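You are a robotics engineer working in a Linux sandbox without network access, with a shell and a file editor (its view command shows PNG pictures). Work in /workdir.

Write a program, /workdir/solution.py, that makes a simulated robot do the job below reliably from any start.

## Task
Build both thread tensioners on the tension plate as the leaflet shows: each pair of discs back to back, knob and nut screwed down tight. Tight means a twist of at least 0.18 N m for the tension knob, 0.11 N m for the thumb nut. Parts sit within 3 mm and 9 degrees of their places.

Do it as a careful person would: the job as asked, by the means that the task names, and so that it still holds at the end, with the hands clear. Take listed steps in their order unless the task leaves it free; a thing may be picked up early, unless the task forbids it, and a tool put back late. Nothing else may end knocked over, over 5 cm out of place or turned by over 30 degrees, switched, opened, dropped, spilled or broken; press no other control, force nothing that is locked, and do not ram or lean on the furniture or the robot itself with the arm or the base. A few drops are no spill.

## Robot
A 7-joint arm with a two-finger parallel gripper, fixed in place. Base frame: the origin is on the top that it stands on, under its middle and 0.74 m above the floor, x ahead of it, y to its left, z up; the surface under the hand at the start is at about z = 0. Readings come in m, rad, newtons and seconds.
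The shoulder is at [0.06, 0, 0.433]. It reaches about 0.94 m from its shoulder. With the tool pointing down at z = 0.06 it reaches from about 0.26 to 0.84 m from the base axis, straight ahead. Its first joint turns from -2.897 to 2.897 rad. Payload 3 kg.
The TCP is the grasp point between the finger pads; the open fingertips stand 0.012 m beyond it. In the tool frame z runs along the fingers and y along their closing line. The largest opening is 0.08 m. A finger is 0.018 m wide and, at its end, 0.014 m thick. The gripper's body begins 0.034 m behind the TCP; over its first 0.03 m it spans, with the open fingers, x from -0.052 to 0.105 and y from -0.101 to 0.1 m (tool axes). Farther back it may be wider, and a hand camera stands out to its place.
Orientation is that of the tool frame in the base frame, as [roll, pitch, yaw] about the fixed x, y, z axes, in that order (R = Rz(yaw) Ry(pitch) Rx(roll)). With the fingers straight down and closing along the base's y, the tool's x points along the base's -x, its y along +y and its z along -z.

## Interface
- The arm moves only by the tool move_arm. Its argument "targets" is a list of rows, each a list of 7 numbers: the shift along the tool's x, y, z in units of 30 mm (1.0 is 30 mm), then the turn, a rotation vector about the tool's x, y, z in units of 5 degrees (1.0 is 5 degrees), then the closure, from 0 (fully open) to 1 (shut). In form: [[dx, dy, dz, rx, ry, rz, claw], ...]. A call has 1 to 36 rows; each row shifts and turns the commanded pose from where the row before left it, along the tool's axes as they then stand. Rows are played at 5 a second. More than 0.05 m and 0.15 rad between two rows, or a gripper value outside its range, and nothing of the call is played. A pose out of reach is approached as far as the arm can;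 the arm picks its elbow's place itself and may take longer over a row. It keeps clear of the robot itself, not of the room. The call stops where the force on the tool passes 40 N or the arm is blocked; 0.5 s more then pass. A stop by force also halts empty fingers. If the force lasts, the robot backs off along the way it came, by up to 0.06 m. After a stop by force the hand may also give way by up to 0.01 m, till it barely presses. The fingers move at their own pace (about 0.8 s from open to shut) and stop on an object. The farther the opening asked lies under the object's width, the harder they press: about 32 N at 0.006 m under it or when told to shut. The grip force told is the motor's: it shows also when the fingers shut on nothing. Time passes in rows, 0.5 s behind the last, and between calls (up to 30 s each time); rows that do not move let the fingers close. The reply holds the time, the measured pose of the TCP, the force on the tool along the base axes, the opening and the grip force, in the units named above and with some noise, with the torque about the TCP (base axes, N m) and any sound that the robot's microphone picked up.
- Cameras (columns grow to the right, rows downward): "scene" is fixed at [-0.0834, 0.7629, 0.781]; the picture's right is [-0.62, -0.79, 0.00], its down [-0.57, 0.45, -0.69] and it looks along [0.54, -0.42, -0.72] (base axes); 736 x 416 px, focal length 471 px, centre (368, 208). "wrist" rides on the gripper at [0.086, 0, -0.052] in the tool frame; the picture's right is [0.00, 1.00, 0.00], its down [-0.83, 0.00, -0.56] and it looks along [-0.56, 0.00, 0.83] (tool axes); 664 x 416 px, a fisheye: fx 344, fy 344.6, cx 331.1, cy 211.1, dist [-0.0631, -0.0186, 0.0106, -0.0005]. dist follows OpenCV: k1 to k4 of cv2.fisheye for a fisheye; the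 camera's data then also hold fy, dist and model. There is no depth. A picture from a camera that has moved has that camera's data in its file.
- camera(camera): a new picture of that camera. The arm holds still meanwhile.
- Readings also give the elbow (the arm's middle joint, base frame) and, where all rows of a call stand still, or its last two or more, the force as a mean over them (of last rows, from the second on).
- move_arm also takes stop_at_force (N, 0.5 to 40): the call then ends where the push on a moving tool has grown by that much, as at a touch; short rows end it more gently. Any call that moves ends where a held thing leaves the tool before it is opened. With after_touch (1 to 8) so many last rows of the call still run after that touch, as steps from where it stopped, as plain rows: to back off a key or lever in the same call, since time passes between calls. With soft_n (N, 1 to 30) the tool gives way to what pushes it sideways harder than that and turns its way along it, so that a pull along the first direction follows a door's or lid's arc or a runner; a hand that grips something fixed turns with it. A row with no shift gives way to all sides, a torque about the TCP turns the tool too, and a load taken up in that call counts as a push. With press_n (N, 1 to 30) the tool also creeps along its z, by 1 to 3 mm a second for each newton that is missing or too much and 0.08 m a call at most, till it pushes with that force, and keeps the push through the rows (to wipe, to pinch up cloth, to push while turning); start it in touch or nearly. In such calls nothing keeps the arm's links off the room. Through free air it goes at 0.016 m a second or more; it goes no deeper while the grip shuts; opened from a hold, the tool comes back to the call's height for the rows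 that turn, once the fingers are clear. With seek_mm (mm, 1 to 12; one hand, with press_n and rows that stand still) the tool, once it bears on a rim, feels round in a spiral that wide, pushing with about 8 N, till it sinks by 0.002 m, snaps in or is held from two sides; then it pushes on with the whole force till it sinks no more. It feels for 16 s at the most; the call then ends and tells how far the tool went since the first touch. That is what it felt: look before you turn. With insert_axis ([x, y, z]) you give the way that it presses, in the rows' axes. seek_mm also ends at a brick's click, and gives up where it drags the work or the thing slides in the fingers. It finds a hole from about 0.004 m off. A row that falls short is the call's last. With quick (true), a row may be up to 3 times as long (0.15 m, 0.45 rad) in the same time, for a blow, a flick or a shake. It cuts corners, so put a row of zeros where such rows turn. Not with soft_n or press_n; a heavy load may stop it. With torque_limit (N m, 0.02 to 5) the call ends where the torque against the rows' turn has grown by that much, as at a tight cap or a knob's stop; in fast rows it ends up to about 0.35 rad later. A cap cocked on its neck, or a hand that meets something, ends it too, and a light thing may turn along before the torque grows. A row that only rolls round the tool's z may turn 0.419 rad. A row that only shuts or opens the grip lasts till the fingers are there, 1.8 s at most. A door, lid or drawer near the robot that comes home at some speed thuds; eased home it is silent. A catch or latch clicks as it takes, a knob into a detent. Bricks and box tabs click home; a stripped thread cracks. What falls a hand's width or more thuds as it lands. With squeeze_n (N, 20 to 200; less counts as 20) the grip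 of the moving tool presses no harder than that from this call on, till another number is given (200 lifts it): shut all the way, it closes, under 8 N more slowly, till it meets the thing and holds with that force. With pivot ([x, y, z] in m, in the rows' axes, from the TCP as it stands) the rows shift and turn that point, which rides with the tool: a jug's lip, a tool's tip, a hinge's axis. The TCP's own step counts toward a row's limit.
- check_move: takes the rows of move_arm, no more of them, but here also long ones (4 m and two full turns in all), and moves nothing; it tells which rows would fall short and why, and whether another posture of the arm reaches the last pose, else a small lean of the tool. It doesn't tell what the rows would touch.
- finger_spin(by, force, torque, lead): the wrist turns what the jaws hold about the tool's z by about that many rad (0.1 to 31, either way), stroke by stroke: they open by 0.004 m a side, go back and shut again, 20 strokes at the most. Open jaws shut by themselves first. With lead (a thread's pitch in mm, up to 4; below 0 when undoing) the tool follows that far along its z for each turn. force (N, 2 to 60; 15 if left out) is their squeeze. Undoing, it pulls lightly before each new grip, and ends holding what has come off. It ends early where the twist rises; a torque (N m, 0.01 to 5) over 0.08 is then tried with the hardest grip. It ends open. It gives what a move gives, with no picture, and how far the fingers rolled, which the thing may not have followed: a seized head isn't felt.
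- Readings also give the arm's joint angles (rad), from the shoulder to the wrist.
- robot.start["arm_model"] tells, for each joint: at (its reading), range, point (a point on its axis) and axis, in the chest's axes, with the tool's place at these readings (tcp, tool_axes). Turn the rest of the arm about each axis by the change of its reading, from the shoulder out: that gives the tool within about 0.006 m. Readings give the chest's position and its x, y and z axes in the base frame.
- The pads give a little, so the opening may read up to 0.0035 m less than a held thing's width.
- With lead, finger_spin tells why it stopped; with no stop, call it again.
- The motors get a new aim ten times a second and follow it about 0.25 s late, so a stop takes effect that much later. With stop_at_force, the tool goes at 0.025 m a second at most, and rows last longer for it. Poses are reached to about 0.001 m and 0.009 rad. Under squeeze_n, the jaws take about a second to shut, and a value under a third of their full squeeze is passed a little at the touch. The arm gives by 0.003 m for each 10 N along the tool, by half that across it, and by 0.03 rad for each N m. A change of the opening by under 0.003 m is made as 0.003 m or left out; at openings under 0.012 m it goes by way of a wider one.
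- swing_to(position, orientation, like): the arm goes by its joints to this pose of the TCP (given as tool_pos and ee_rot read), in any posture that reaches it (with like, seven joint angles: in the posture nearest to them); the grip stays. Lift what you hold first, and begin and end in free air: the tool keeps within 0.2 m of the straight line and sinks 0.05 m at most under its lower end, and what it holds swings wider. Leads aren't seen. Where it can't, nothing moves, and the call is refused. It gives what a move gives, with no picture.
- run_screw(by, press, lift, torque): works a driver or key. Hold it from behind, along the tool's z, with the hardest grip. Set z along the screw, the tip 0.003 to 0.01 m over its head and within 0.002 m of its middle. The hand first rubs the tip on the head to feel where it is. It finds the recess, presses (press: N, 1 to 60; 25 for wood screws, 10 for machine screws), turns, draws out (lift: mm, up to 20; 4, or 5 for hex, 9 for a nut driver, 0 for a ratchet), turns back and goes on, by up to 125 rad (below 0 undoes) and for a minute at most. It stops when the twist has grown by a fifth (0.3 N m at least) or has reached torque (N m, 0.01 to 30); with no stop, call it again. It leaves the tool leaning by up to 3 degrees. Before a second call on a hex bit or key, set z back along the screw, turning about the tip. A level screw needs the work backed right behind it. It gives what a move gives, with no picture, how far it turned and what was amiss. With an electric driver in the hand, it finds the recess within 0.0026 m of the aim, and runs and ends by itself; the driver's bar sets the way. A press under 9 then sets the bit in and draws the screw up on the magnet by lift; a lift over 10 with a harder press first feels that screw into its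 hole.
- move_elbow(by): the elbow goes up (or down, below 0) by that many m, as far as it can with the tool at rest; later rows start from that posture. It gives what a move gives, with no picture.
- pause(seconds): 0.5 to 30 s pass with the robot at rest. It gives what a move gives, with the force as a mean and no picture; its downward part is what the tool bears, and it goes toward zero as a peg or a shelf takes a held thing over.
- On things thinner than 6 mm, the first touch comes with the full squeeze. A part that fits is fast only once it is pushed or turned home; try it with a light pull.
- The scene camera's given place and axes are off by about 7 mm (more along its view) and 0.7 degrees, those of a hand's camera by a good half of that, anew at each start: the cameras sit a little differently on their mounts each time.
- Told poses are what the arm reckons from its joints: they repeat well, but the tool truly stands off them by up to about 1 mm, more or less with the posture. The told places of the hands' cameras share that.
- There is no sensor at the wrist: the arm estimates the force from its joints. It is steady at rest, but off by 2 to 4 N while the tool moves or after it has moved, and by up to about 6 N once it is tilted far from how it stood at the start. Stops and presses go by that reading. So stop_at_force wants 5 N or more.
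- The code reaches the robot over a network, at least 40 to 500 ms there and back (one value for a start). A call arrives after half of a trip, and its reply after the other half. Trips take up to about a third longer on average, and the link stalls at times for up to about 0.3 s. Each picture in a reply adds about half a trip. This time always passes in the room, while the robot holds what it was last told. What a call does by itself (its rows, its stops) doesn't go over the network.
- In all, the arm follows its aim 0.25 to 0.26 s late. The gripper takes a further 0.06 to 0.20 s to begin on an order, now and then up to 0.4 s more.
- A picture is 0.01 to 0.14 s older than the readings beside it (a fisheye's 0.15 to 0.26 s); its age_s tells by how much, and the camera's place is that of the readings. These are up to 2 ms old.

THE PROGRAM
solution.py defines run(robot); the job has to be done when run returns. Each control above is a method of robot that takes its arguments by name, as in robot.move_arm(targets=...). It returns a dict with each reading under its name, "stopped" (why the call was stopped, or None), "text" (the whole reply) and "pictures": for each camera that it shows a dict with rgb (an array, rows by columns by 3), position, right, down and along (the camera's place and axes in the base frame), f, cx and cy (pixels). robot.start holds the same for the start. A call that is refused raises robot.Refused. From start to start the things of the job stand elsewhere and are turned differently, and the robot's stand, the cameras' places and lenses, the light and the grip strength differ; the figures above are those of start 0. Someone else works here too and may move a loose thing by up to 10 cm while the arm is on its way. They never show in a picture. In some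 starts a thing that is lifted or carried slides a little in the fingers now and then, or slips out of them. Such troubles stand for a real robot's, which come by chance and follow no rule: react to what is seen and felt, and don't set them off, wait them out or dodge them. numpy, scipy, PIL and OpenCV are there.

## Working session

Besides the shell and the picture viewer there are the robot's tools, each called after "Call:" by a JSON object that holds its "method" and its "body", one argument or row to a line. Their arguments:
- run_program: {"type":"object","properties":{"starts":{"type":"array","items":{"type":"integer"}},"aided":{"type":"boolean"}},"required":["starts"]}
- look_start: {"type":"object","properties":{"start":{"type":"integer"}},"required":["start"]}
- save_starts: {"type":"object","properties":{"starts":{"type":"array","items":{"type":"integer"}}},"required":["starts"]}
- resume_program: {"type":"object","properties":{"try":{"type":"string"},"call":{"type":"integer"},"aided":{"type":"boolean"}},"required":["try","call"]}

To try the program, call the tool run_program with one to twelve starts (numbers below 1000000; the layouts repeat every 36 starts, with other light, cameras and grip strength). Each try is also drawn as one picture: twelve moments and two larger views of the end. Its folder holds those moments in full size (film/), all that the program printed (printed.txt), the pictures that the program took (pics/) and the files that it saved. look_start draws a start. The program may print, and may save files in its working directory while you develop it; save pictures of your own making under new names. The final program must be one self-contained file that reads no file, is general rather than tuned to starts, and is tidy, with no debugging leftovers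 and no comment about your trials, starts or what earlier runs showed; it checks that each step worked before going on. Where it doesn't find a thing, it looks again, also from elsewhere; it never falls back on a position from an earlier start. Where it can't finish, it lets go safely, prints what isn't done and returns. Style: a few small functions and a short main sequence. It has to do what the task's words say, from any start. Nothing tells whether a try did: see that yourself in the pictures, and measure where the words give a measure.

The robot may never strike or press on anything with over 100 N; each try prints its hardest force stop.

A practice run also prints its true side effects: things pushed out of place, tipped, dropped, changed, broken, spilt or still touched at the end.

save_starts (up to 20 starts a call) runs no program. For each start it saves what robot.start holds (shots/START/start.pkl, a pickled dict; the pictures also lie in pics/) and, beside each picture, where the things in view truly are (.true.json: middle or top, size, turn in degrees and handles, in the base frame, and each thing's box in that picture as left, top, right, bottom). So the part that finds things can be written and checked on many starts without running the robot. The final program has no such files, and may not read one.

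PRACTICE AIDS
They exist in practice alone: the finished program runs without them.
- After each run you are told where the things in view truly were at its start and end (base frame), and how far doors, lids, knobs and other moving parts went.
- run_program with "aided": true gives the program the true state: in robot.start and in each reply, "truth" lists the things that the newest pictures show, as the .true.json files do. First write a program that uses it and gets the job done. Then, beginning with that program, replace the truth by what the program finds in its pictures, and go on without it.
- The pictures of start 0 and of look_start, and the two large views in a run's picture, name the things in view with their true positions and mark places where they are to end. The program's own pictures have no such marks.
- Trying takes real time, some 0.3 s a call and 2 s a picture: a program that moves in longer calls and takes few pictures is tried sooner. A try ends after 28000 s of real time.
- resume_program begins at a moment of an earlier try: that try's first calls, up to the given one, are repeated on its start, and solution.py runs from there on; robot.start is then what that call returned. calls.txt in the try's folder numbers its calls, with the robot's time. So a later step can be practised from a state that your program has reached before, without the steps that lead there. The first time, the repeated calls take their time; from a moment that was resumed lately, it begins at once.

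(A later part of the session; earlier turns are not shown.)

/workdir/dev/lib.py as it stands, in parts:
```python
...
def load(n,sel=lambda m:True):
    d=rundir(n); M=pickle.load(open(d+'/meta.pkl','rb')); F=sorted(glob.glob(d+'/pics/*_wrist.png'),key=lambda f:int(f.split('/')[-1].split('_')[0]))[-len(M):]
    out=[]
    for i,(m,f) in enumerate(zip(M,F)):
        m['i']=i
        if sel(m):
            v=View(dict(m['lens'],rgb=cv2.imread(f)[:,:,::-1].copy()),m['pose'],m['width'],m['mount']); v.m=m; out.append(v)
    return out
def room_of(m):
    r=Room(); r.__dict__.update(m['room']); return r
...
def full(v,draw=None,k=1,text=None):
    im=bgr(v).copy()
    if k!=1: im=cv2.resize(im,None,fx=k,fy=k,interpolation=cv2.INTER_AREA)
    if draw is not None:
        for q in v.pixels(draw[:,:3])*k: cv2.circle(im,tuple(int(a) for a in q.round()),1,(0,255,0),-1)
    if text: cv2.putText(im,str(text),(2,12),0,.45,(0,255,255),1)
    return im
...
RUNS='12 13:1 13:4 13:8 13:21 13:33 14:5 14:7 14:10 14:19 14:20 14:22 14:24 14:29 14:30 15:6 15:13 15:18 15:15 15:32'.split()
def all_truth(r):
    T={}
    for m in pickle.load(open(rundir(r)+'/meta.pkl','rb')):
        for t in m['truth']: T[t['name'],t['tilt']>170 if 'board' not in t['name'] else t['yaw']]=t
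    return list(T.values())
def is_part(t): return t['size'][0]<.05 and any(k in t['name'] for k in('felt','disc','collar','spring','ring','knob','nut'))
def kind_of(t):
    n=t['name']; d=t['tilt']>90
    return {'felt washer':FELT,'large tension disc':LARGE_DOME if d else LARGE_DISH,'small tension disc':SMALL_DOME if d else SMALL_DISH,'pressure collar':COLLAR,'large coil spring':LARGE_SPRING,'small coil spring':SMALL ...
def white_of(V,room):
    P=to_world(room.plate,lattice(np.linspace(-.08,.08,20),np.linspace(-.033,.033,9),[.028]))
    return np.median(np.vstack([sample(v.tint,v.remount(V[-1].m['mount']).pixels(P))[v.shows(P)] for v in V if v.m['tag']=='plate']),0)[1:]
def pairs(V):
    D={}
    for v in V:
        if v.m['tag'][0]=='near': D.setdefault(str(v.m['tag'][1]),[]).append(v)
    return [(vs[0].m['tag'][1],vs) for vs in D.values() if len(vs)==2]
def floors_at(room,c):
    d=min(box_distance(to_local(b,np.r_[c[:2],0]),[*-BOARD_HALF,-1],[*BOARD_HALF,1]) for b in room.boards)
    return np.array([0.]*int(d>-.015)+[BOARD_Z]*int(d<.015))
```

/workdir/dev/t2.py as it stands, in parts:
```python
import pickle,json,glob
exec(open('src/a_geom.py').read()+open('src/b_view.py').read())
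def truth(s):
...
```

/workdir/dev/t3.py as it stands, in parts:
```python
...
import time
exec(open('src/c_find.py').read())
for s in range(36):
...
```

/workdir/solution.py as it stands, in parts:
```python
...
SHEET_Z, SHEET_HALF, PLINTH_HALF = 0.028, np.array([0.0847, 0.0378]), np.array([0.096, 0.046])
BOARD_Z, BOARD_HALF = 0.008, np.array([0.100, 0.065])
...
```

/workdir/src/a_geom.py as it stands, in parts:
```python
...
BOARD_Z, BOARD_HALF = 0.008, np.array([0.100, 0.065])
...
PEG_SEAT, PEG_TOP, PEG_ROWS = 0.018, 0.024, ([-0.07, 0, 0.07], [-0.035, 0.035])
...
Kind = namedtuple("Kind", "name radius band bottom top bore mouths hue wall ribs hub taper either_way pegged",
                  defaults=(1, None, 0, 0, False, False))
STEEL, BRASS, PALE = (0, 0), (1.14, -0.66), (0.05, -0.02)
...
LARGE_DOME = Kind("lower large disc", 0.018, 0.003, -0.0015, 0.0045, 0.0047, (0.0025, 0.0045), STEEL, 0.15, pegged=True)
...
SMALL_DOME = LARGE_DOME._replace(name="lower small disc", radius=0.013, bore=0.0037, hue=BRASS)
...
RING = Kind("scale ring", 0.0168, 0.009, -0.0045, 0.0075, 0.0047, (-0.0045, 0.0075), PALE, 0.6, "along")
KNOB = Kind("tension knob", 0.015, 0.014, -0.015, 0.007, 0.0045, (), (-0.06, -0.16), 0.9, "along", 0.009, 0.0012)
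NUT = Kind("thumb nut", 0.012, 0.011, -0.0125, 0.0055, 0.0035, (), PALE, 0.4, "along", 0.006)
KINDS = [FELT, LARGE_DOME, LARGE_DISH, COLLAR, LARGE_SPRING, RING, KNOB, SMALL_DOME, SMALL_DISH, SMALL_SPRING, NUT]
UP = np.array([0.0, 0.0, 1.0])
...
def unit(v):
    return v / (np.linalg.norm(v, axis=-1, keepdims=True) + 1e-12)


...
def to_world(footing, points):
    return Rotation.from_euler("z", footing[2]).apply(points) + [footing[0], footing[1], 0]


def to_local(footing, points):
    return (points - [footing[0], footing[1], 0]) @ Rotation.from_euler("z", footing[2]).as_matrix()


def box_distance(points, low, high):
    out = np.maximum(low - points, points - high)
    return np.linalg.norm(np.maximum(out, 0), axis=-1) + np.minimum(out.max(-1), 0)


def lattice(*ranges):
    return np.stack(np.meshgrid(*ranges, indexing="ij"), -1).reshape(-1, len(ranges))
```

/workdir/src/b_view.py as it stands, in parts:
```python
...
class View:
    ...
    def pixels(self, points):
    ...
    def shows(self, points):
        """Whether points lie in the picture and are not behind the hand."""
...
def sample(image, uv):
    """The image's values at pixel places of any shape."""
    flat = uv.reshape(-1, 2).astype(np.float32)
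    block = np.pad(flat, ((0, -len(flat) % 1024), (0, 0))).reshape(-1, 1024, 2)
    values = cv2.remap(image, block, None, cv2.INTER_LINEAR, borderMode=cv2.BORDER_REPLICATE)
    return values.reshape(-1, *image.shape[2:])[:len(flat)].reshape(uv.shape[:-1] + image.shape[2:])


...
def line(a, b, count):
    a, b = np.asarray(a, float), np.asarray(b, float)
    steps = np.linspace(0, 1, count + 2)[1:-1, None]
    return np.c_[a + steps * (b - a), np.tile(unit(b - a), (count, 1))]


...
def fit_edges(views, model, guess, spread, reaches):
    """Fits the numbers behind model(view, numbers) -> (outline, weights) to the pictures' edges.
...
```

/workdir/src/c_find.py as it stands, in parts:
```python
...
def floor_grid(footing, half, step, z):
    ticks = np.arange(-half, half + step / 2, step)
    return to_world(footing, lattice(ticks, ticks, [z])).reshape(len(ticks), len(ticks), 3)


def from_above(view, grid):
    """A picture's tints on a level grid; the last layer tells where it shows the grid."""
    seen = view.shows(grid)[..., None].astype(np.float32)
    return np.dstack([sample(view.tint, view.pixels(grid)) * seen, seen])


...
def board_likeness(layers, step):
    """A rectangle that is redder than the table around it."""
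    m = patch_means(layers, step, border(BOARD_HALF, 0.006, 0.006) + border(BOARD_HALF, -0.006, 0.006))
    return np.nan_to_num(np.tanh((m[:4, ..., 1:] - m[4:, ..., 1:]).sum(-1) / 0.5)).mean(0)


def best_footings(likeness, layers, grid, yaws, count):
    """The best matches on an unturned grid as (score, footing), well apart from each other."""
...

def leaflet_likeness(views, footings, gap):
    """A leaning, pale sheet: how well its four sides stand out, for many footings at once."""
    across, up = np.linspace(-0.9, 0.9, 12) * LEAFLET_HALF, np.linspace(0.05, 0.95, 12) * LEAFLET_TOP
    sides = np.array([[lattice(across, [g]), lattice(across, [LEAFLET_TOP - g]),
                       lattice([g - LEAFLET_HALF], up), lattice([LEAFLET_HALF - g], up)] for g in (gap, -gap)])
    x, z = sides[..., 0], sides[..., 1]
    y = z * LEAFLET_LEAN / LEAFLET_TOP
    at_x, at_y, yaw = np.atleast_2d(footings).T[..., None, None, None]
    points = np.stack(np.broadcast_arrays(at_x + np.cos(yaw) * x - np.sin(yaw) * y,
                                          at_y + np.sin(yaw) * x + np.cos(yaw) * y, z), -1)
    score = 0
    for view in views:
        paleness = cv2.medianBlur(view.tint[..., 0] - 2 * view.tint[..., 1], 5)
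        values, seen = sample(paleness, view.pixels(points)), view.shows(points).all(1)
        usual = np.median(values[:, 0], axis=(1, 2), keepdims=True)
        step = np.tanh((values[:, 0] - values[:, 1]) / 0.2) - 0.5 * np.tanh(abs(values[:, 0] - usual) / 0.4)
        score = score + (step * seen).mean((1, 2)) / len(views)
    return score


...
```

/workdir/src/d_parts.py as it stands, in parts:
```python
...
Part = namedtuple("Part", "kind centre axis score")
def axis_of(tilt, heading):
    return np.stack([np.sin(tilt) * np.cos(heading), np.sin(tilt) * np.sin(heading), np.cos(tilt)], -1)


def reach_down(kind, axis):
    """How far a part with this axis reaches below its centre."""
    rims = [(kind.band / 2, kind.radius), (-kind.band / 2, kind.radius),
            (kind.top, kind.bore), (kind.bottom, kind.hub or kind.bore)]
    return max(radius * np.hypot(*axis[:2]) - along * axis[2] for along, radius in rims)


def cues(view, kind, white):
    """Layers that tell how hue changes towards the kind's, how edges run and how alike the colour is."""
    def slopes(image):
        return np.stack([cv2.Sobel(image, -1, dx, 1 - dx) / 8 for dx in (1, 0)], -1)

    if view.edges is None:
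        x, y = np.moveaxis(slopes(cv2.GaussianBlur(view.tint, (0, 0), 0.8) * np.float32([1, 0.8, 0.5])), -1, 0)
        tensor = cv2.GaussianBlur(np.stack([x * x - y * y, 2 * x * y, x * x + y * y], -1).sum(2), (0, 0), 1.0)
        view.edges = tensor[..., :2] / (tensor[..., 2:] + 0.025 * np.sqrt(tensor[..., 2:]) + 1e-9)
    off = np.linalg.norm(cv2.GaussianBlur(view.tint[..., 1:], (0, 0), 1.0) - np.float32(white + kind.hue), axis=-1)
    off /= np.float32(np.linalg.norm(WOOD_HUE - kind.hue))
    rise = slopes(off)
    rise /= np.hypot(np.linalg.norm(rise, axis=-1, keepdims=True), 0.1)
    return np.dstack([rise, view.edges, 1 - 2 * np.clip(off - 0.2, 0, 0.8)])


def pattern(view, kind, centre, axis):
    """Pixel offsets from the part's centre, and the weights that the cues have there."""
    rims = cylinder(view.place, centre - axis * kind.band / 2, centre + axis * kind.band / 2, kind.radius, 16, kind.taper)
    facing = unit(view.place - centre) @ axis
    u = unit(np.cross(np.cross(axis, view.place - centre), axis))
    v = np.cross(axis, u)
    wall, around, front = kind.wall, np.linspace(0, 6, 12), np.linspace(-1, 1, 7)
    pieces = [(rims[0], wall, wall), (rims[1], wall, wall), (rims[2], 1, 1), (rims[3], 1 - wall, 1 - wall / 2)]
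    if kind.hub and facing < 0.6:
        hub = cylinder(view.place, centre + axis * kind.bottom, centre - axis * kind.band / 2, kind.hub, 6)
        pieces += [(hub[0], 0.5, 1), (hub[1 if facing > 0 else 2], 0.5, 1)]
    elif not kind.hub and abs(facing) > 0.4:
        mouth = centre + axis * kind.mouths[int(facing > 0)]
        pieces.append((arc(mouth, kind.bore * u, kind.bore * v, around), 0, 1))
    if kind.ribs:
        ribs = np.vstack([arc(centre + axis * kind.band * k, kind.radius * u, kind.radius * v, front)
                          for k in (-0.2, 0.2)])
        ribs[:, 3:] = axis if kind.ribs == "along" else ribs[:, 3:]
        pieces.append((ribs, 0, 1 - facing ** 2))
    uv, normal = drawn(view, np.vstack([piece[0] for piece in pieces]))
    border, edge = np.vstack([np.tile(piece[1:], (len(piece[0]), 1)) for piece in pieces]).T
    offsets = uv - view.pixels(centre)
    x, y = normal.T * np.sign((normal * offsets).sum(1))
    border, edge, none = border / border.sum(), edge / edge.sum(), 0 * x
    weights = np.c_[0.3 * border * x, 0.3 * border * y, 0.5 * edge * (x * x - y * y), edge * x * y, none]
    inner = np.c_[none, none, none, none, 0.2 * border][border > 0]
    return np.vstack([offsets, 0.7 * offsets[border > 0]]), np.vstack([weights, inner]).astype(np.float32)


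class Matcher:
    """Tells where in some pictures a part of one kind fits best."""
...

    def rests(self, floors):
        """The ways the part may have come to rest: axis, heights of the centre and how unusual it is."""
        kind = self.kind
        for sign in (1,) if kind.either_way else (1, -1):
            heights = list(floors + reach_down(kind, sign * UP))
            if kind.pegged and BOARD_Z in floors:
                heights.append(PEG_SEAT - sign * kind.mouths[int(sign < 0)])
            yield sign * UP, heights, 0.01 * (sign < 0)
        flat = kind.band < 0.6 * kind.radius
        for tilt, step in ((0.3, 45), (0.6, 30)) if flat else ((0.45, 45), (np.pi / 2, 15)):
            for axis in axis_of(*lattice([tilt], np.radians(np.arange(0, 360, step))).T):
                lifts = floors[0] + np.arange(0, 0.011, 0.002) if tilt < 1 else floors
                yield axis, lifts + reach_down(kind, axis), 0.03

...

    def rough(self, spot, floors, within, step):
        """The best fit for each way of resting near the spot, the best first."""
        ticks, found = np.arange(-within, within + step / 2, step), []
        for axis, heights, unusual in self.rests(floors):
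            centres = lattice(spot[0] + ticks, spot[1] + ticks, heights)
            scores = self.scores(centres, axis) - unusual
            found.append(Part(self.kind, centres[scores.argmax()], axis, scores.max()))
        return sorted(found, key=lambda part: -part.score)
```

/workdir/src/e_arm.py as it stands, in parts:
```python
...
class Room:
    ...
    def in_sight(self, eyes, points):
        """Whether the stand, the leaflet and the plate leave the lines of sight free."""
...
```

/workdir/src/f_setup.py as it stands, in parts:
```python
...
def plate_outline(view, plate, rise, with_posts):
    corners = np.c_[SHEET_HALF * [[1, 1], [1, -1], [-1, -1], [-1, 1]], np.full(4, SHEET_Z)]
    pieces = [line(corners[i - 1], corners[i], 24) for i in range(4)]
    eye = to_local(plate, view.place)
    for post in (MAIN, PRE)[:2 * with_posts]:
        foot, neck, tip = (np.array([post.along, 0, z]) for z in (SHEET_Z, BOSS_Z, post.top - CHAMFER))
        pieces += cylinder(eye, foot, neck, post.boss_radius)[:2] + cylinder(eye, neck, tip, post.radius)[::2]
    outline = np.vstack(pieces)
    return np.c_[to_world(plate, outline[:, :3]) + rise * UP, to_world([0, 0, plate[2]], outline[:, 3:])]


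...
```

View /workdir/v/a.png

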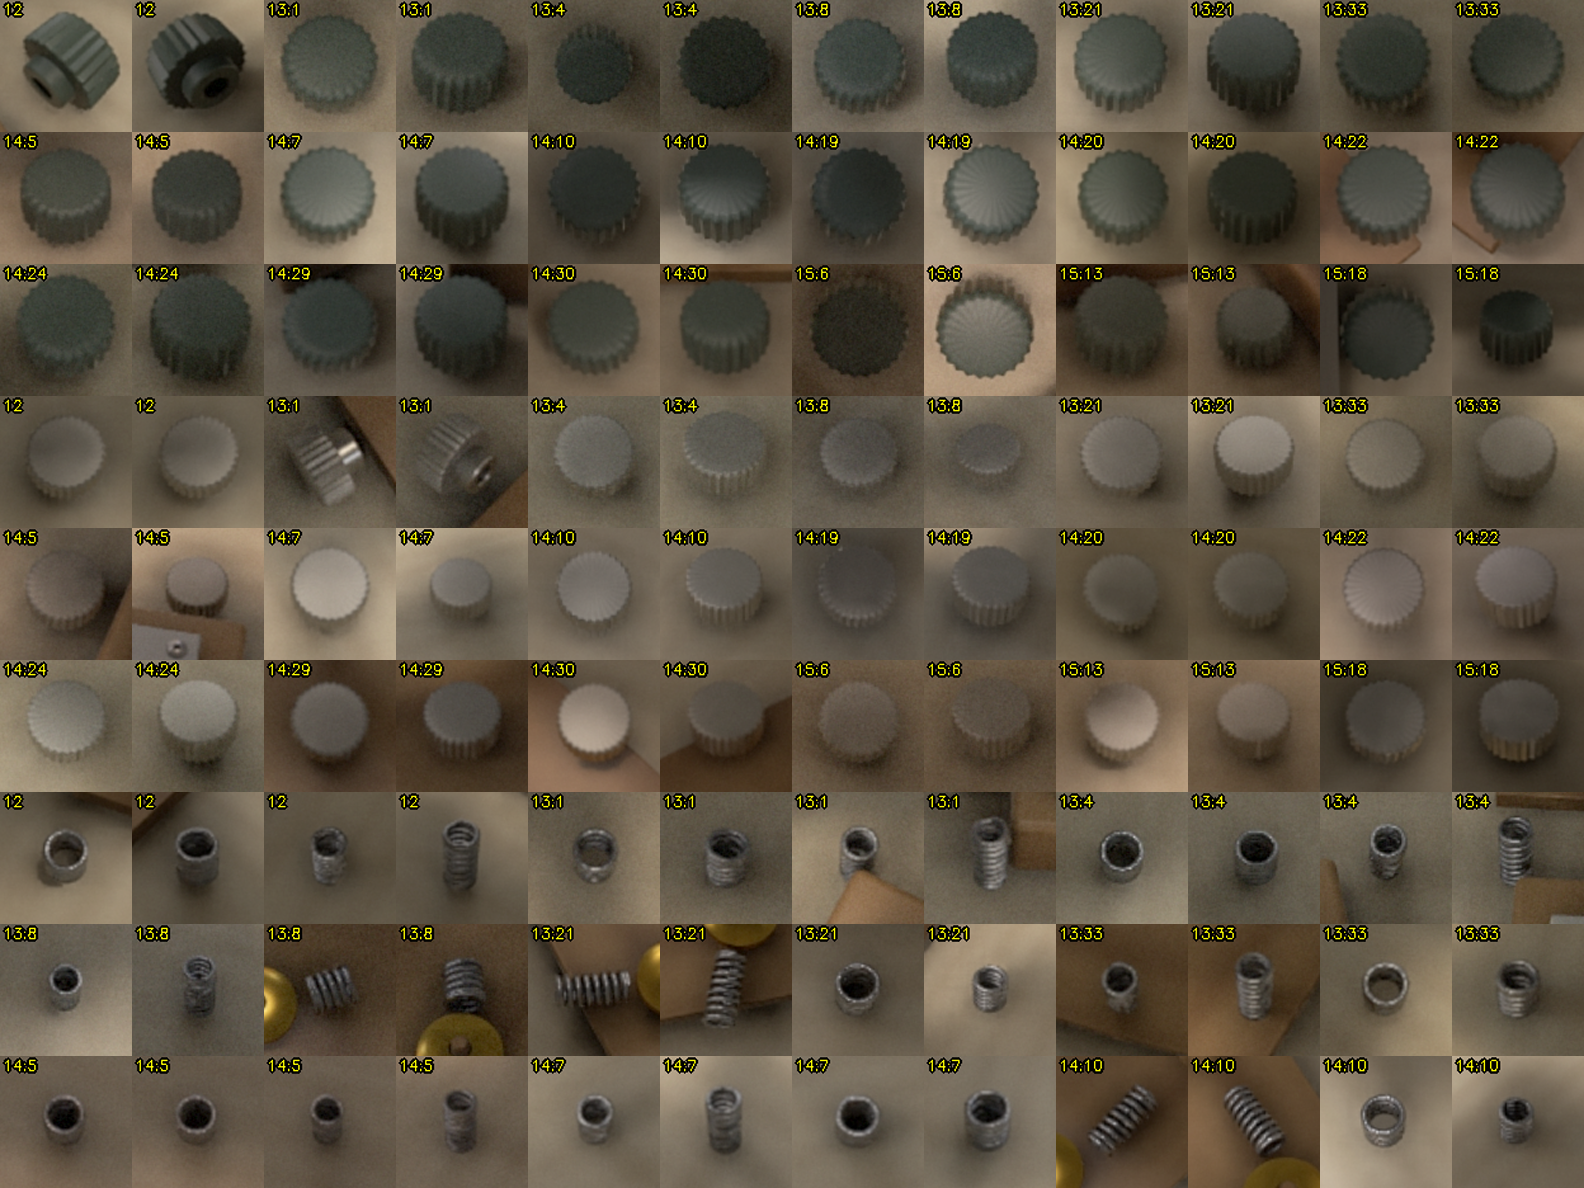

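```bash
cd /workdir && python3 - <<'E'
import re
s=open('src/d_parts.py').read()
i=s.index('    def rests(self, floors):')
s=s[:i]+'''    def rough(self, spot, floors, within, step):
        """The best fit near the spot for each way of resting."""
        ticks = np.arange(-within, within + step / 2, step)
        for axis, heights in rests(self.kind, floors):
            centres = lattice(spot[0] + ticks, spot[1] + ticks, heights)
            scores = self.scores(centres, axis) - oddness(axis)
            yield Part(self.kind, centres[scores.argmax()], axis, scores.max())

    def refine(self, part, changes):
        """The best fit nearby, among blends of some changes [shift, change of axis]."""
        def placed(x):
            return part.centre + x @ changes[:, :3], unit(part.axis + x @ changes[:, 3:])

        def cost(x):
            centre, axis = placed(x)
            return 0.001 * x @ x - self.scores(centre[None], axis)[0]

        steps = np.vstack([np.zeros(len(changes)), np.eye(len(changes))])
        best = minimize(cost, steps[0], method="Nelder-Mead",
                        options={"initial_simplex": steps, "xatol": 0.05, "fatol": 1e-3})
        return Part(self.kind, *placed(best.x), -best.fun - oddness(part.axis))
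'''
s=s.replace('''def cues(view''','''def leaning(axis):
    return 0.2 < abs(axis[2]) < 0.999


def oddness(axis):
    """What is taken off the score of an unusual way to rest."""
    return 0.05 if leaning(axis) else 0.015 * (axis[2] < 0.9)


def rests(kind, floors):
    """The ways a part may have come to rest, as its axis and the heights of its centre."""
    for sign in (1,) if kind.either_way or kind.pegged else (1, -1):
        heights = list(floors + reach_down(kind, sign * UP))
        if kind.pegged and BOARD_Z in floors:
            heights.append(PEG_SEAT - kind.mouths[0])
        yield sign * UP, heights
    flat = kind.band < 0.6 * kind.radius
    for tilt, step in ((0.3, 45), (0.6, 30)) if flat else ((0.45, 45), (np.pi / 2, 15)):
        for axis in axis_of(*lattice([tilt], np.radians(np.arange(0, 360, step))).T):
            lifts = floors[0] + np.arange(0, 0.011, 0.002) if tilt < 1 else floors
            yield axis, lifts + reach_down(kind, axis)


def freedoms(axis):
    """The small changes [shift, change of axis] that a resting part allows."""
    shifts = np.c_[np.diag([0.001, 0.001, 0.001 if leaning(axis) else 0.0001]), np.zeros((3, 3))]
    if abs(axis[2]) > 0.999:
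        return shifts
    aside = unit(np.cross(UP, axis))
    turns = [0.08 * aside, (0.08 if leaning(axis) else 0.03) * np.cross(axis, aside)]
    return np.vstack([shifts, np.c_[np.zeros((2, 3)), turns]])


def cues(view''')
s=s.replace('''    wall, around, front =''','''    rims[1][:, :3] -= 0.0006 * u
    wall, around, front =''')
open('src/d_parts.py','w').write(s)
s=open('src/a_geom.py').read()
s=s.replace('KNOB = Kind("tension knob", 0.015, 0.014, -0.015, 0.007,','KNOB = Kind("tension knob", 0.015, 0.0136, -0.0144, 0.0076,')
s=s.replace('NUT = Kind("thumb nut", 0.012, 0.011, -0.0125, 0.0055, 0.0035, (), PALE, 0.4,','NUT = Kind("thumb nut", 0.0117, 0.010, -0.0127, 0.0053, 0.0035, (), PALE, 0.3,')
open('src/a_geom.py','w').write(s)
E
cat > dev/t14.py <<'E'
from lib import *
import collections
from multiprocessing import Pool
np.set_printoptions(precision=2)
def one(r):
    cv2.setNumThreads(1)
    rng=np.random.default_rng(0); out=[]
    V=load(r); room=room_of(V[-1].m); white=white_of(V,room)
    for t,vs in pairs(V):
        k=kind_of(t); c=np.array(t['centre']); s=c+rng.normal(0,.002,3)
        M={q:Matcher(q,vs,white) for q in KINDS}
        R=sorted([p for m in M.values() for p in m.rough(s,floors_at(room,c),.009,.0013)],key=lambda p:-p.score)
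        F=sorted([M[p.kind].refine(p,freedoms(p.axis)) for p in R[:6]],key=lambda p:-p.score); p=F[0]
        o=[q for q in F+R if q.kind!=k][0]
        e=(p.centre+p.axis*(k.top+k.bottom)/2-c)*1e3; tilt=np.degrees(np.arccos(p.axis[2])); tt=t['tilt'] if k not in(LARGE_DOME,SMALL_DOME) else 180-t['tilt']
        if tt>3 or abs(e).max()>2 or abs(tilt-tt)>8 or p.kind!=k: print(r,k.name,'' if p.kind==k else 'WRONG',e,round(tilt),tt,round(p.score,2),o.kind.name,round(o.score,2),flush=True)
        else: out.append((k.name,[*e,p.score,p.score-o.score],o.kind.name))
        for v in vs: v.edges=None
    return out
t0=time.time(); S=collections.defaultdict(list); O=collections.defaultdict(list)
for out in Pool(2).map(one,sys.argv[1:] or RUNS,1):
    for k,x,o in out: S[k].append(x); O[k].append(o)
for k in S: print(k.ljust(18),np.mean(S[k],0),np.std(S[k],0),np.min(S[k],0)[-2:],collections.Counter(O[k]).most_common(2))
print(time.time()-t0)
E
OMP_NUM_THREADS=1 OPENBLAS_NUM_THREADS=1 timeout 570 python3 dev/t14.py
```

```text
13:1 thumb nut  [ 6.48  0.09 -0.69] 84 94 0.43 small spring 0.36
13:1 pressure collar  [ 0.28 -2.29 -1.82] 23 0 0.81 thumb nut 0.62
12 tension knob  [-0.07 -0.08  0.13] 91 96 0.55 pressure collar 0.21
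13:8 large spring  [ 0.66 -0.2   0.11] 89 90 0.52 small spring 0.41
13:8 scale ring  [ 0.09 -0.56  1.17] 10 7 0.67 lower large disc 0.65
13:21 small spring  [-0.25 -0.13  0.51] 88 90 0.42 large spring 0.31
13:33 scale ring WRONG [1.35 0.61 2.71] 23 19 0.67 lower large disc 0.67
14:5 large spring  [-1.61  0.8   2.12] 20 0 0.68 small spring 0.64
14:5 scale ring  [-0.32 -0.56  0.29] 21 22 0.75 lower large disc 0.71
14:7 scale ring  [-0.09 -0.16  1.79] 19 19 0.78 lower large disc 0.75
14:19 large spring  [-0.24  1.51  6.47] 19 0 0.7 small spring 0.61
14:10 small spring  [ 0.7   0.19 -0.45] 88 90 0.53 large spring 0.33
14:19 small spring  [-4.52  3.84  9.65] 17 90 0.35 large spring 0.23
14:22 large spring  [-0.6   0.32  0.01] 90 90 0.5 small spring 0.31
14:20 large spring  [ 0.55 -0.01  3.68] 16 0 0.58 small spring 0.52
14:22 scale ring  [-0.33 -0.03  0.27] 34 36 0.67 lower large disc 0.61
14:22 upper small disc  [ 0.57  0.22 -0.91] 15 0 0.74 lower small disc 0.73
14:20 scale ring  [-1.76 -0.1   3.01] 0 19 0.84 lower large disc 0.82
14:24 large spring  [-0.32  0.93  0.  ] 90 90 0.43 small spring 0.29
14:29 scale ring WRONG [1.05 1.7  2.37] 28 26 0.67 lower large disc 0.67
14:30 scale ring  [-0.72 -0.17  1.46] 18 18 0.78 lower large disc 0.76
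15:13 large spring  [-1.16 -0.18  0.04] 90 90 0.47 small spring 0.35
15:32 scale ring  [-0.53  0.73  0.12] 15 14 0.78 lower large disc 0.69
large spring       [-0.01  0.25 -0.46  0.68  0.23] [0.44 0.43 0.03 0.06 0.07] [0.62 0.08] [('small spring', 13)]
thumb nut          [-0.07  0.31  0.01  0.65  0.23] [0.44 0.37 0.04 0.05 0.07] [0.57 0.05] [('pressure collar', 15), ('large spring', 4)]
lower small disc   [-0.28  0.13  0.03  0.79  0.11] [0.46 0.5  0.02 0.02 0.03] [0.77 0.08] [('upper small disc', 20)]
upper large disc   [0.05 0.11 0.04 0.84 0.13] [0.53 0.52 0.03 0.04 0.03] [0.69 0.1 ] [('lower large disc', 20)]
small spring       [-0.05  0.19  0.02  0.64  0.22] [0.53 0.45 0.07 0.05 0.06] [0.56 0.11] [('large spring', 12), ('pressure collar', 5)]
scale ring         [-0.07  0.29  0.08  0.77  0.11] [0.49 0.63 0.06 0.02 0.05] [0.73 0.05] [('lower large disc', 9), ('upper large disc', 1)]
upper small disc   [-0.01 -0.05  0.01  0.78  0.06] [0.42 0.4  0.03 0.04 0.02] [0.7  0.04] [('lower small disc', 19)]
lower large disc   [-0.14  0.14  0.08  0.83  0.13] [0.61 0.46 0.05 0.05 0.05] [0.66 0.09] [('upper large disc', 20)]
pressure collar    [-0.14  0.06  0.01  0.83  0.34] [0.5  0.47 0.03 0.03 0.07] [0.78 0.15] [('thumb nut', 16), ('large spring', 3)]
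felt washer        [-0.11 -0.13 -0.51  0.83  0.72] [0.43 0.44 0.03 0.01 0.02] [0.8  0.68] [('small spring', 15), ('large spring', 3)]
tension knob       [-0.    0.02 -0.03  0.6   0.46] [0.65 0.51 0.04 0.05 0.06] [0.53 0.35] [('pressure collar', 8), ('lower large disc', 7)]
317.3843240737915
```

```bash
cd /workdir && python3 - <<'E'
s=open('src/c_find.py').read()
s=s.replace("np.tanh((m[:4, ..., 1:] - m[4:, ..., 1:]).sum(-1) / 0.5)","np.tanh((m[:4, ..., 1] - m[4:, ..., 1]) / 0.15)")
s=s.replace('''def leaflet_likeness''','''def rectangle(half, z):
    corners = np.c_[half * [[1, 1], [1, -1], [-1, -1], [-1, 1]], np.full(4, z)]
    return np.vstack([line(corners[i - 1], corners[i], 24) for i in range(4)])


def placed_outline(footing, outline):
    return np.c_[to_world(footing, outline[:, :3]), to_world([0, 0, footing[2]], outline[:, 3:])]


def board_outline(view, board):
    """A board's upper edges; those count that stand against the table."""
    outline = placed_outline(board, rectangle(BOARD_HALF, BOARD_Z))
    behind = (np.cross(UP, outline[:, 3:]) * (view.place - outline[:, :3])).sum(1) < 0.03
    return outline, behind & view.shows(outline[:, :3])


def find_boards(views, plate):
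    grid = floor_grid([*plate[:2], 0], 0.48, 0.003, BOARD_Z)
    beside = box_distance(to_local(plate, grid), [*-PLINTH_HALF, -1], [*PLINTH_HALF, 1]) > 0.01
    layers = sum(from_above(view, grid) for view in views) * beside[..., None]
    layers /= np.maximum(layers[..., 3:], 1)
    return [fit_edges(views, board_outline, footing, [0.005, 0.005, 0.03], (8, 5, 3))[0]
            for score, footing in best_footings(board_likeness, layers, grid, np.radians(np.arange(0, 180, 3)), 2)
            if score > 0.5]


def leaflet_likeness''')
open('src/c_find.py','w').write(s)
s=open('src/f_setup.py').read()
s=s.replace('''    corners = np.c_[SHEET_HALF * [[1, 1], [1, -1], [-1, -1], [-1, 1]], np.full(4, SHEET_Z)]
    pieces = [line(corners[i - 1], corners[i], 24) for i in range(4)]
    eye = to_local(plate, view.place)
''','''    pieces, eye = [rectangle(SHEET_HALF, SHEET_Z)], to_local(plate, view.place)
''').replace('''    outline = np.vstack(pieces)
    return np.c_[to_world(plate, outline[:, :3]) + rise * UP, to_world([0, 0, plate[2]], outline[:, 3:])]
''','''    return placed_outline(plate, np.vstack(pieces) + [0, 0, rise, 0, 0, 0])
''')
open('src/f_setup.py','w').write(s)
E
cat > dev/t10.py <<'E'
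from lib import *
ims=[]; BB={}
for r in RUNS:
    V=load(r,lambda m:m['tag'] in('survey',)); room=room_of(V[-1].m); T=all_truth(r)
    t0=time.time(); B=find_boards(V,room.plate); out=[]; BB[r]=B
    for b in B:
        tb=min([t for t in T if 'peg board' in t['name']],key=lambda t:np.linalg.norm(t['centre'][:2]-b[:2]))
        pegs=to_world(b,lattice(*PEG_ROWS,[0]))
        e=[np.linalg.norm(pegs[:,:2]-t['centre'][:2],axis=1).min() for t in T if is_part(t) and kind_of(t).pegged]
        out.append((((tb['centre'][:2]-b[:2])*1e3).round(1).tolist(),round((tb['yaw']-np.degrees(b[2])+90)%180-90),[round(float(x)*1e3,1) for x in e if x<.02]))
    print(r,out,round(time.time()-t0,1))
pickle.dump(BB,open('/tmp/boards.pkl','wb'))
E
python3 dev/t10.py
```

```text
12 [([-0.6, -0.2], -1, [0.6, 1.1]), ([-0.5, 0.4], 0, [0.3, 1.8, 0.8, 2.1])] 1.4
13:1 [([-0.6, 0.8], 0, [1.4, 0.8]), ([-0.3, 0.0], 1, [1.4, 0.6, 0.5, 1.0])] 1.3
13:4 [([-0.3, -0.6], 0, [1.0, 0.6]), ([-1.3, -1.2], 0, [0.6, 2.9, 1.7, 2.4])] 1.2
13:8 [([-0.8, 0.5], 0, [0.5, 0.6]), ([0.2, 1.7], 0, [1.5, 1.9, 1.7, 1.8])] 1.3
13:21 [([-0.6, 0.1], 0, [0.8, 0.2]), ([-0.4, 0.1], 0, [0.3, 2.3, 1.3, 2.0])] 1.2
13:33 [([0.2, -0.8], 0, [1.9, 1.3]), ([-0.5, -0.3], 0, [1.0, 1.8, 0.3, 2.2])] 1.3
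14:5 [([0.1, 0.8], 0, [1.7, 1.2]), ([-0.9, -0.1], 0, [0.3, 1.9, 1.5, 1.9])] 1.3
14:7 [([-0.0, -0.1], 0, [0.5, 0.3]), ([-0.6, -0.1], 0, [0.3, 2.2, 0.8, 2.2])] 1.3
14:10 [([-0.2, -0.8], 0, [0.4, 0.3]), ([-0.5, -0.0], 0, [0.3, 1.9, 0.8, 1.8])] 1.3
14:19 [([-1.7, -0.1], 0, [1.0, 1.7]), ([-1.9, 0.1], -1, [1.7, 1.9, 1.4, 2.1])] 1.3
14:20 [([-0.8, 0.3], 0, [1.1, 1.2]), ([-1.5, -0.2], 0, [0.6, 1.9, 1.6, 2.7])] 1.3
14:22 [([0.1, -0.8], -1, [0.9, 1.4]), ([-1.7, -1.4], 0, [0.8, 3.1, 2.2, 3.0])] 1.3
14:24 [([-0.9, -0.0], 0, [0.5, 0.6]), ([-1.9, 0.4], 0, [1.1, 2.1, 1.4, 3.0])] 1.4
14:29 [([-0.7, 0.1], 0, [0.5, 0.9]), ([-0.6, 0.5], 1, [0.4, 1.5, 1.1, 1.5])] 1.3
14:30 [([0.0, 0.9], 0, [1.0, 0.4]), ([-0.7, 0.4], 0, [0.9, 2.2, 0.7, 1.8])] 1.3
15:6 [([0.6, 0.0], -1, [0.9, 0.3]), ([0.3, -0.5], 0, [0.8, 1.9, 1.0, 1.5])] 1.3
15:13 [([0.5, 0.2], 0, [1.9, 0.3]), ([0.6, 0.1], 0, [1.4, 0.9, 0.8, 0.7])] 1.3
15:18 [([1.2, -0.3], 0, [1.7, 1.4]), ([1.4, -0.8], 0, [1.7, 2.3, 1.4, 2.3])] 1.4
15:15 [([-1.3, 0.2], 0, [1.4, 1.6, 0.7, 1.2]), ([-0.2, 0.4], 0, [0.6, 0.5])] 1.3
15:32 [([0.9, 0.7], 0, [1.7, 1.5]), ([0.7, 0.4], 1, [2.7, 0.5, 1.2, 0.6])] 1.4
```

```bash
cd /workdir && cat > dev/t17.py <<'E'
from lib import *
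import warnings; warnings.simplefilter('ignore')
def strangeness(views, room, z):
    grid = floor_grid(room.plate, 0.56, 0.002, z)[:, 110:-110]
    layers = []
    for view in views:
        seen = view.shows(grid) & (unit(view.place - grid)[..., 2] > 0.6)
        seen[seen] = room.in_sight(view.place, grid[seen])
        tint = np.clip((sample(view.tint, view.pixels(grid)) - [4, 0, 0]) * [60, 100, 100] + 110, 0, 255).astype(np.uint8)
        off = (tint - cv2.medianBlur(tint, 31).astype(np.float32)) * np.float32([0.3, 1, 1]) / 100
        layers.append(np.dstack([off, 1 + 0 * off[..., 0]]) * (seen / np.linalg.norm(view.place - grid, axis=-1) ** 6)[..., None])
    total = sum(layers)
    off = cv2.GaussianBlur(total[..., :3] / (total[..., 3:] + 1e-9), (0, 0), 1.5)
    off[..., 1] = np.minimum(off[..., 1], 0) + np.maximum(off[..., 1] - 0.3, 0)
    return grid, np.linalg.norm(off, axis=-1)
ims=[]
for r in RUNS:
    V=load(r,lambda m:m['tag'] in('survey',)); room=room_of(V[-1].m); T=[t for t in all_truth(r) if is_part(t)]
    t0=time.time()
    g,a=strangeness(V,room,.012)
    peaks=(a==ndimage.maximum_filter(a,11))&(a>.05)
    P=g[peaks][np.argsort(-a[peaks])]; S=-np.sort(-a[peaks])
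    o=[]
    for t in T:
        d=np.linalg.norm(P[:,:2]-t['centre'][:2],axis=1); i=d.argmin(); o.append((t['name'][:9],int(i),int(S[i]*100),int(d[i]*1e3)))
    print(r,len(P),[x for x in o if x[2]<18 or x[3]>6],round(time.time()-t0,1))
    im=cv2.cvtColor(np.clip(a*1000,0,255).astype(np.uint8).T[::-1].copy(),cv2.COLOR_GRAY2BGR); ims.append(cv2.resize(im,None,fx=.7,fy=.7,interpolation=cv2.INTER_AREA))
grid(ims,4)
E
python3 dev/t17.py
```

```text
12 38 [('felt wash', 0, 70, 8), ('large ten', 3, 51, 9), ('scale rin', 13, 16, 9), ('small ten', 2, 54, 10)] 1.6
13:1 52 [('large ten', 5, 47, 12), ('large ten', 4, 47, 11), ('scale rin', 12, 17, 11), ('small ten', 1, 63, 7), ('small ten', 3, 58, 7), ('tension k', 7, 31, 7), ('thumb nut', 13, 15, 1)] 1.8
13:4 43 [('large ten', 5, 44, 8), ('large ten', 7, 40, 11), ('pressure ', 6, 40, 10), ('scale rin', 14, 17, 12), ('small ten', 3, 63, 9), ('tension k', 12, 18, 19)] 1.5
13:8 55 [('large ten', 6, 41, 11), ('pressure ', 8, 31, 9), ('scale rin', 13, 16, 10), ('small ten', 3, 62, 7), ('small ten', 2, 63, 14), ('tension k', 9, 26, 7), ('thumb nut', 14, 14, 1)] 1.7
13:21 43 [('large ten', 4, 50, 10), ('large ten', 6, 40, 8), ('scale rin', 12, 18, 12), ('small ten', 2, 63, 8), ('small coi', 1, 64, 20), ('thumb nut', 13, 17, 3)] 1.3
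13:33 46 [('large ten', 3, 48, 8), ('large ten', 4, 45, 10), ('scale rin', 12, 18, 10), ('small ten', 2, 62, 7), ('tension k', 7, 31, 8), ('thumb nut', 14, 13, 2)] 1.7
14:5 43 [('large ten', 3, 49, 12), ('large ten', 4, 45, 9), ('pressure ', 5, 34, 8), ('large coi', 11, 16, 1), ('scale rin', 9, 19, 11), ('small ten', 0, 66, 7), ('small ten', 1, 63, 13), ('tension k', 6, 27, 8), ('thumb nut', 17, 12, 5)] 1.8
14:7 44 [('large ten', 4, 45, 12), ('large ten', 5, 41, 14), ('scale rin', 14, 16, 9), ('small ten', 3, 61, 7), ('thumb nut', 13, 17, 3)] 1.7
14:10 41 [('large ten', 3, 51, 12), ('large ten', 4, 43, 9), ('pressure ', 6, 37, 7), ('scale rin', 13, 15, 10), ('small ten', 1, 73, 7), ('thumb nut', 11, 17, 2)] 1.8
14:19 36 [('large ten', 3, 51, 13), ('large ten', 4, 41, 8), ('scale rin', 8, 20, 10), ('tension k', 6, 28, 9), ('thumb nut', 16, 13, 2), ('large coi', 11, 16, 2)] 1.7
14:20 42 [('large ten', 3, 42, 8), ('large ten', 5, 38, 8), ('large coi', 12, 17, 2), ('scale rin', 13, 16, 6), ('small ten', 1, 60, 8), ('tension k', 7, 26, 7)] 1.8
14:22 42 [('large ten', 5, 36, 8), ('large ten', 4, 39, 8), ('scale rin', 13, 12, 23), ('small ten', 1, 59, 8), ('small ten', 2, 58, 11), ('thumb nut', 12, 16, 4)] 1.7
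14:24 51 [('large ten', 3, 43, 12), ('large ten', 4, 41, 9), ('scale rin', 12, 16, 10), ('thumb nut', 11, 17, 5)] 1.8
14:29 47 [('large ten', 3, 45, 14), ('large ten', 4, 43, 12), ('pressure ', 6, 38, 8), ('scale rin', 7, 29, 13)] 1.4
14:30 35 [('large ten', 5, 42, 7), ('scale rin', 13, 16, 10), ('small ten', 1, 67, 7)] 1.8
15:6 60 [('large ten', 4, 47, 9), ('large ten', 5, 40, 13), ('pressure ', 6, 38, 9), ('scale rin', 13, 17, 10), ('tension k', 8, 27, 7), ('thumb nut', 14, 17, 2)] 1.8
15:13 38 [('large ten', 3, 50, 10), ('large ten', 5, 40, 11), ('scale rin', 14, 13, 9), ('small ten', 1, 58, 9), ('small ten', 2, 54, 7), ('small coi', 10, 17, 3), ('thumb nut', 11, 16, 1)] 1.7
15:18 39 [('large ten', 3, 48, 10), ('large ten', 4, 47, 11), ('scale rin', 11, 18, 11), ('small ten', 0, 73, 9), ('small coi', 13, 15, 2), ('thumb nut', 12, 17, 4)] 1.9
15:15 43 [('large ten', 3, 43, 12), ('large ten', 4, 35, 12), ('scale rin', 12, 15, 10), ('small ten', 2, 65, 10), ('thumb nut', 10, 17, 2)] 1.5
15:32 38 [('large ten', 3, 47, 10), ('large ten', 5, 45, 12), ('scale rin', 12, 16, 10), ('thumb nut', 11, 17, 4)] 1.7
```

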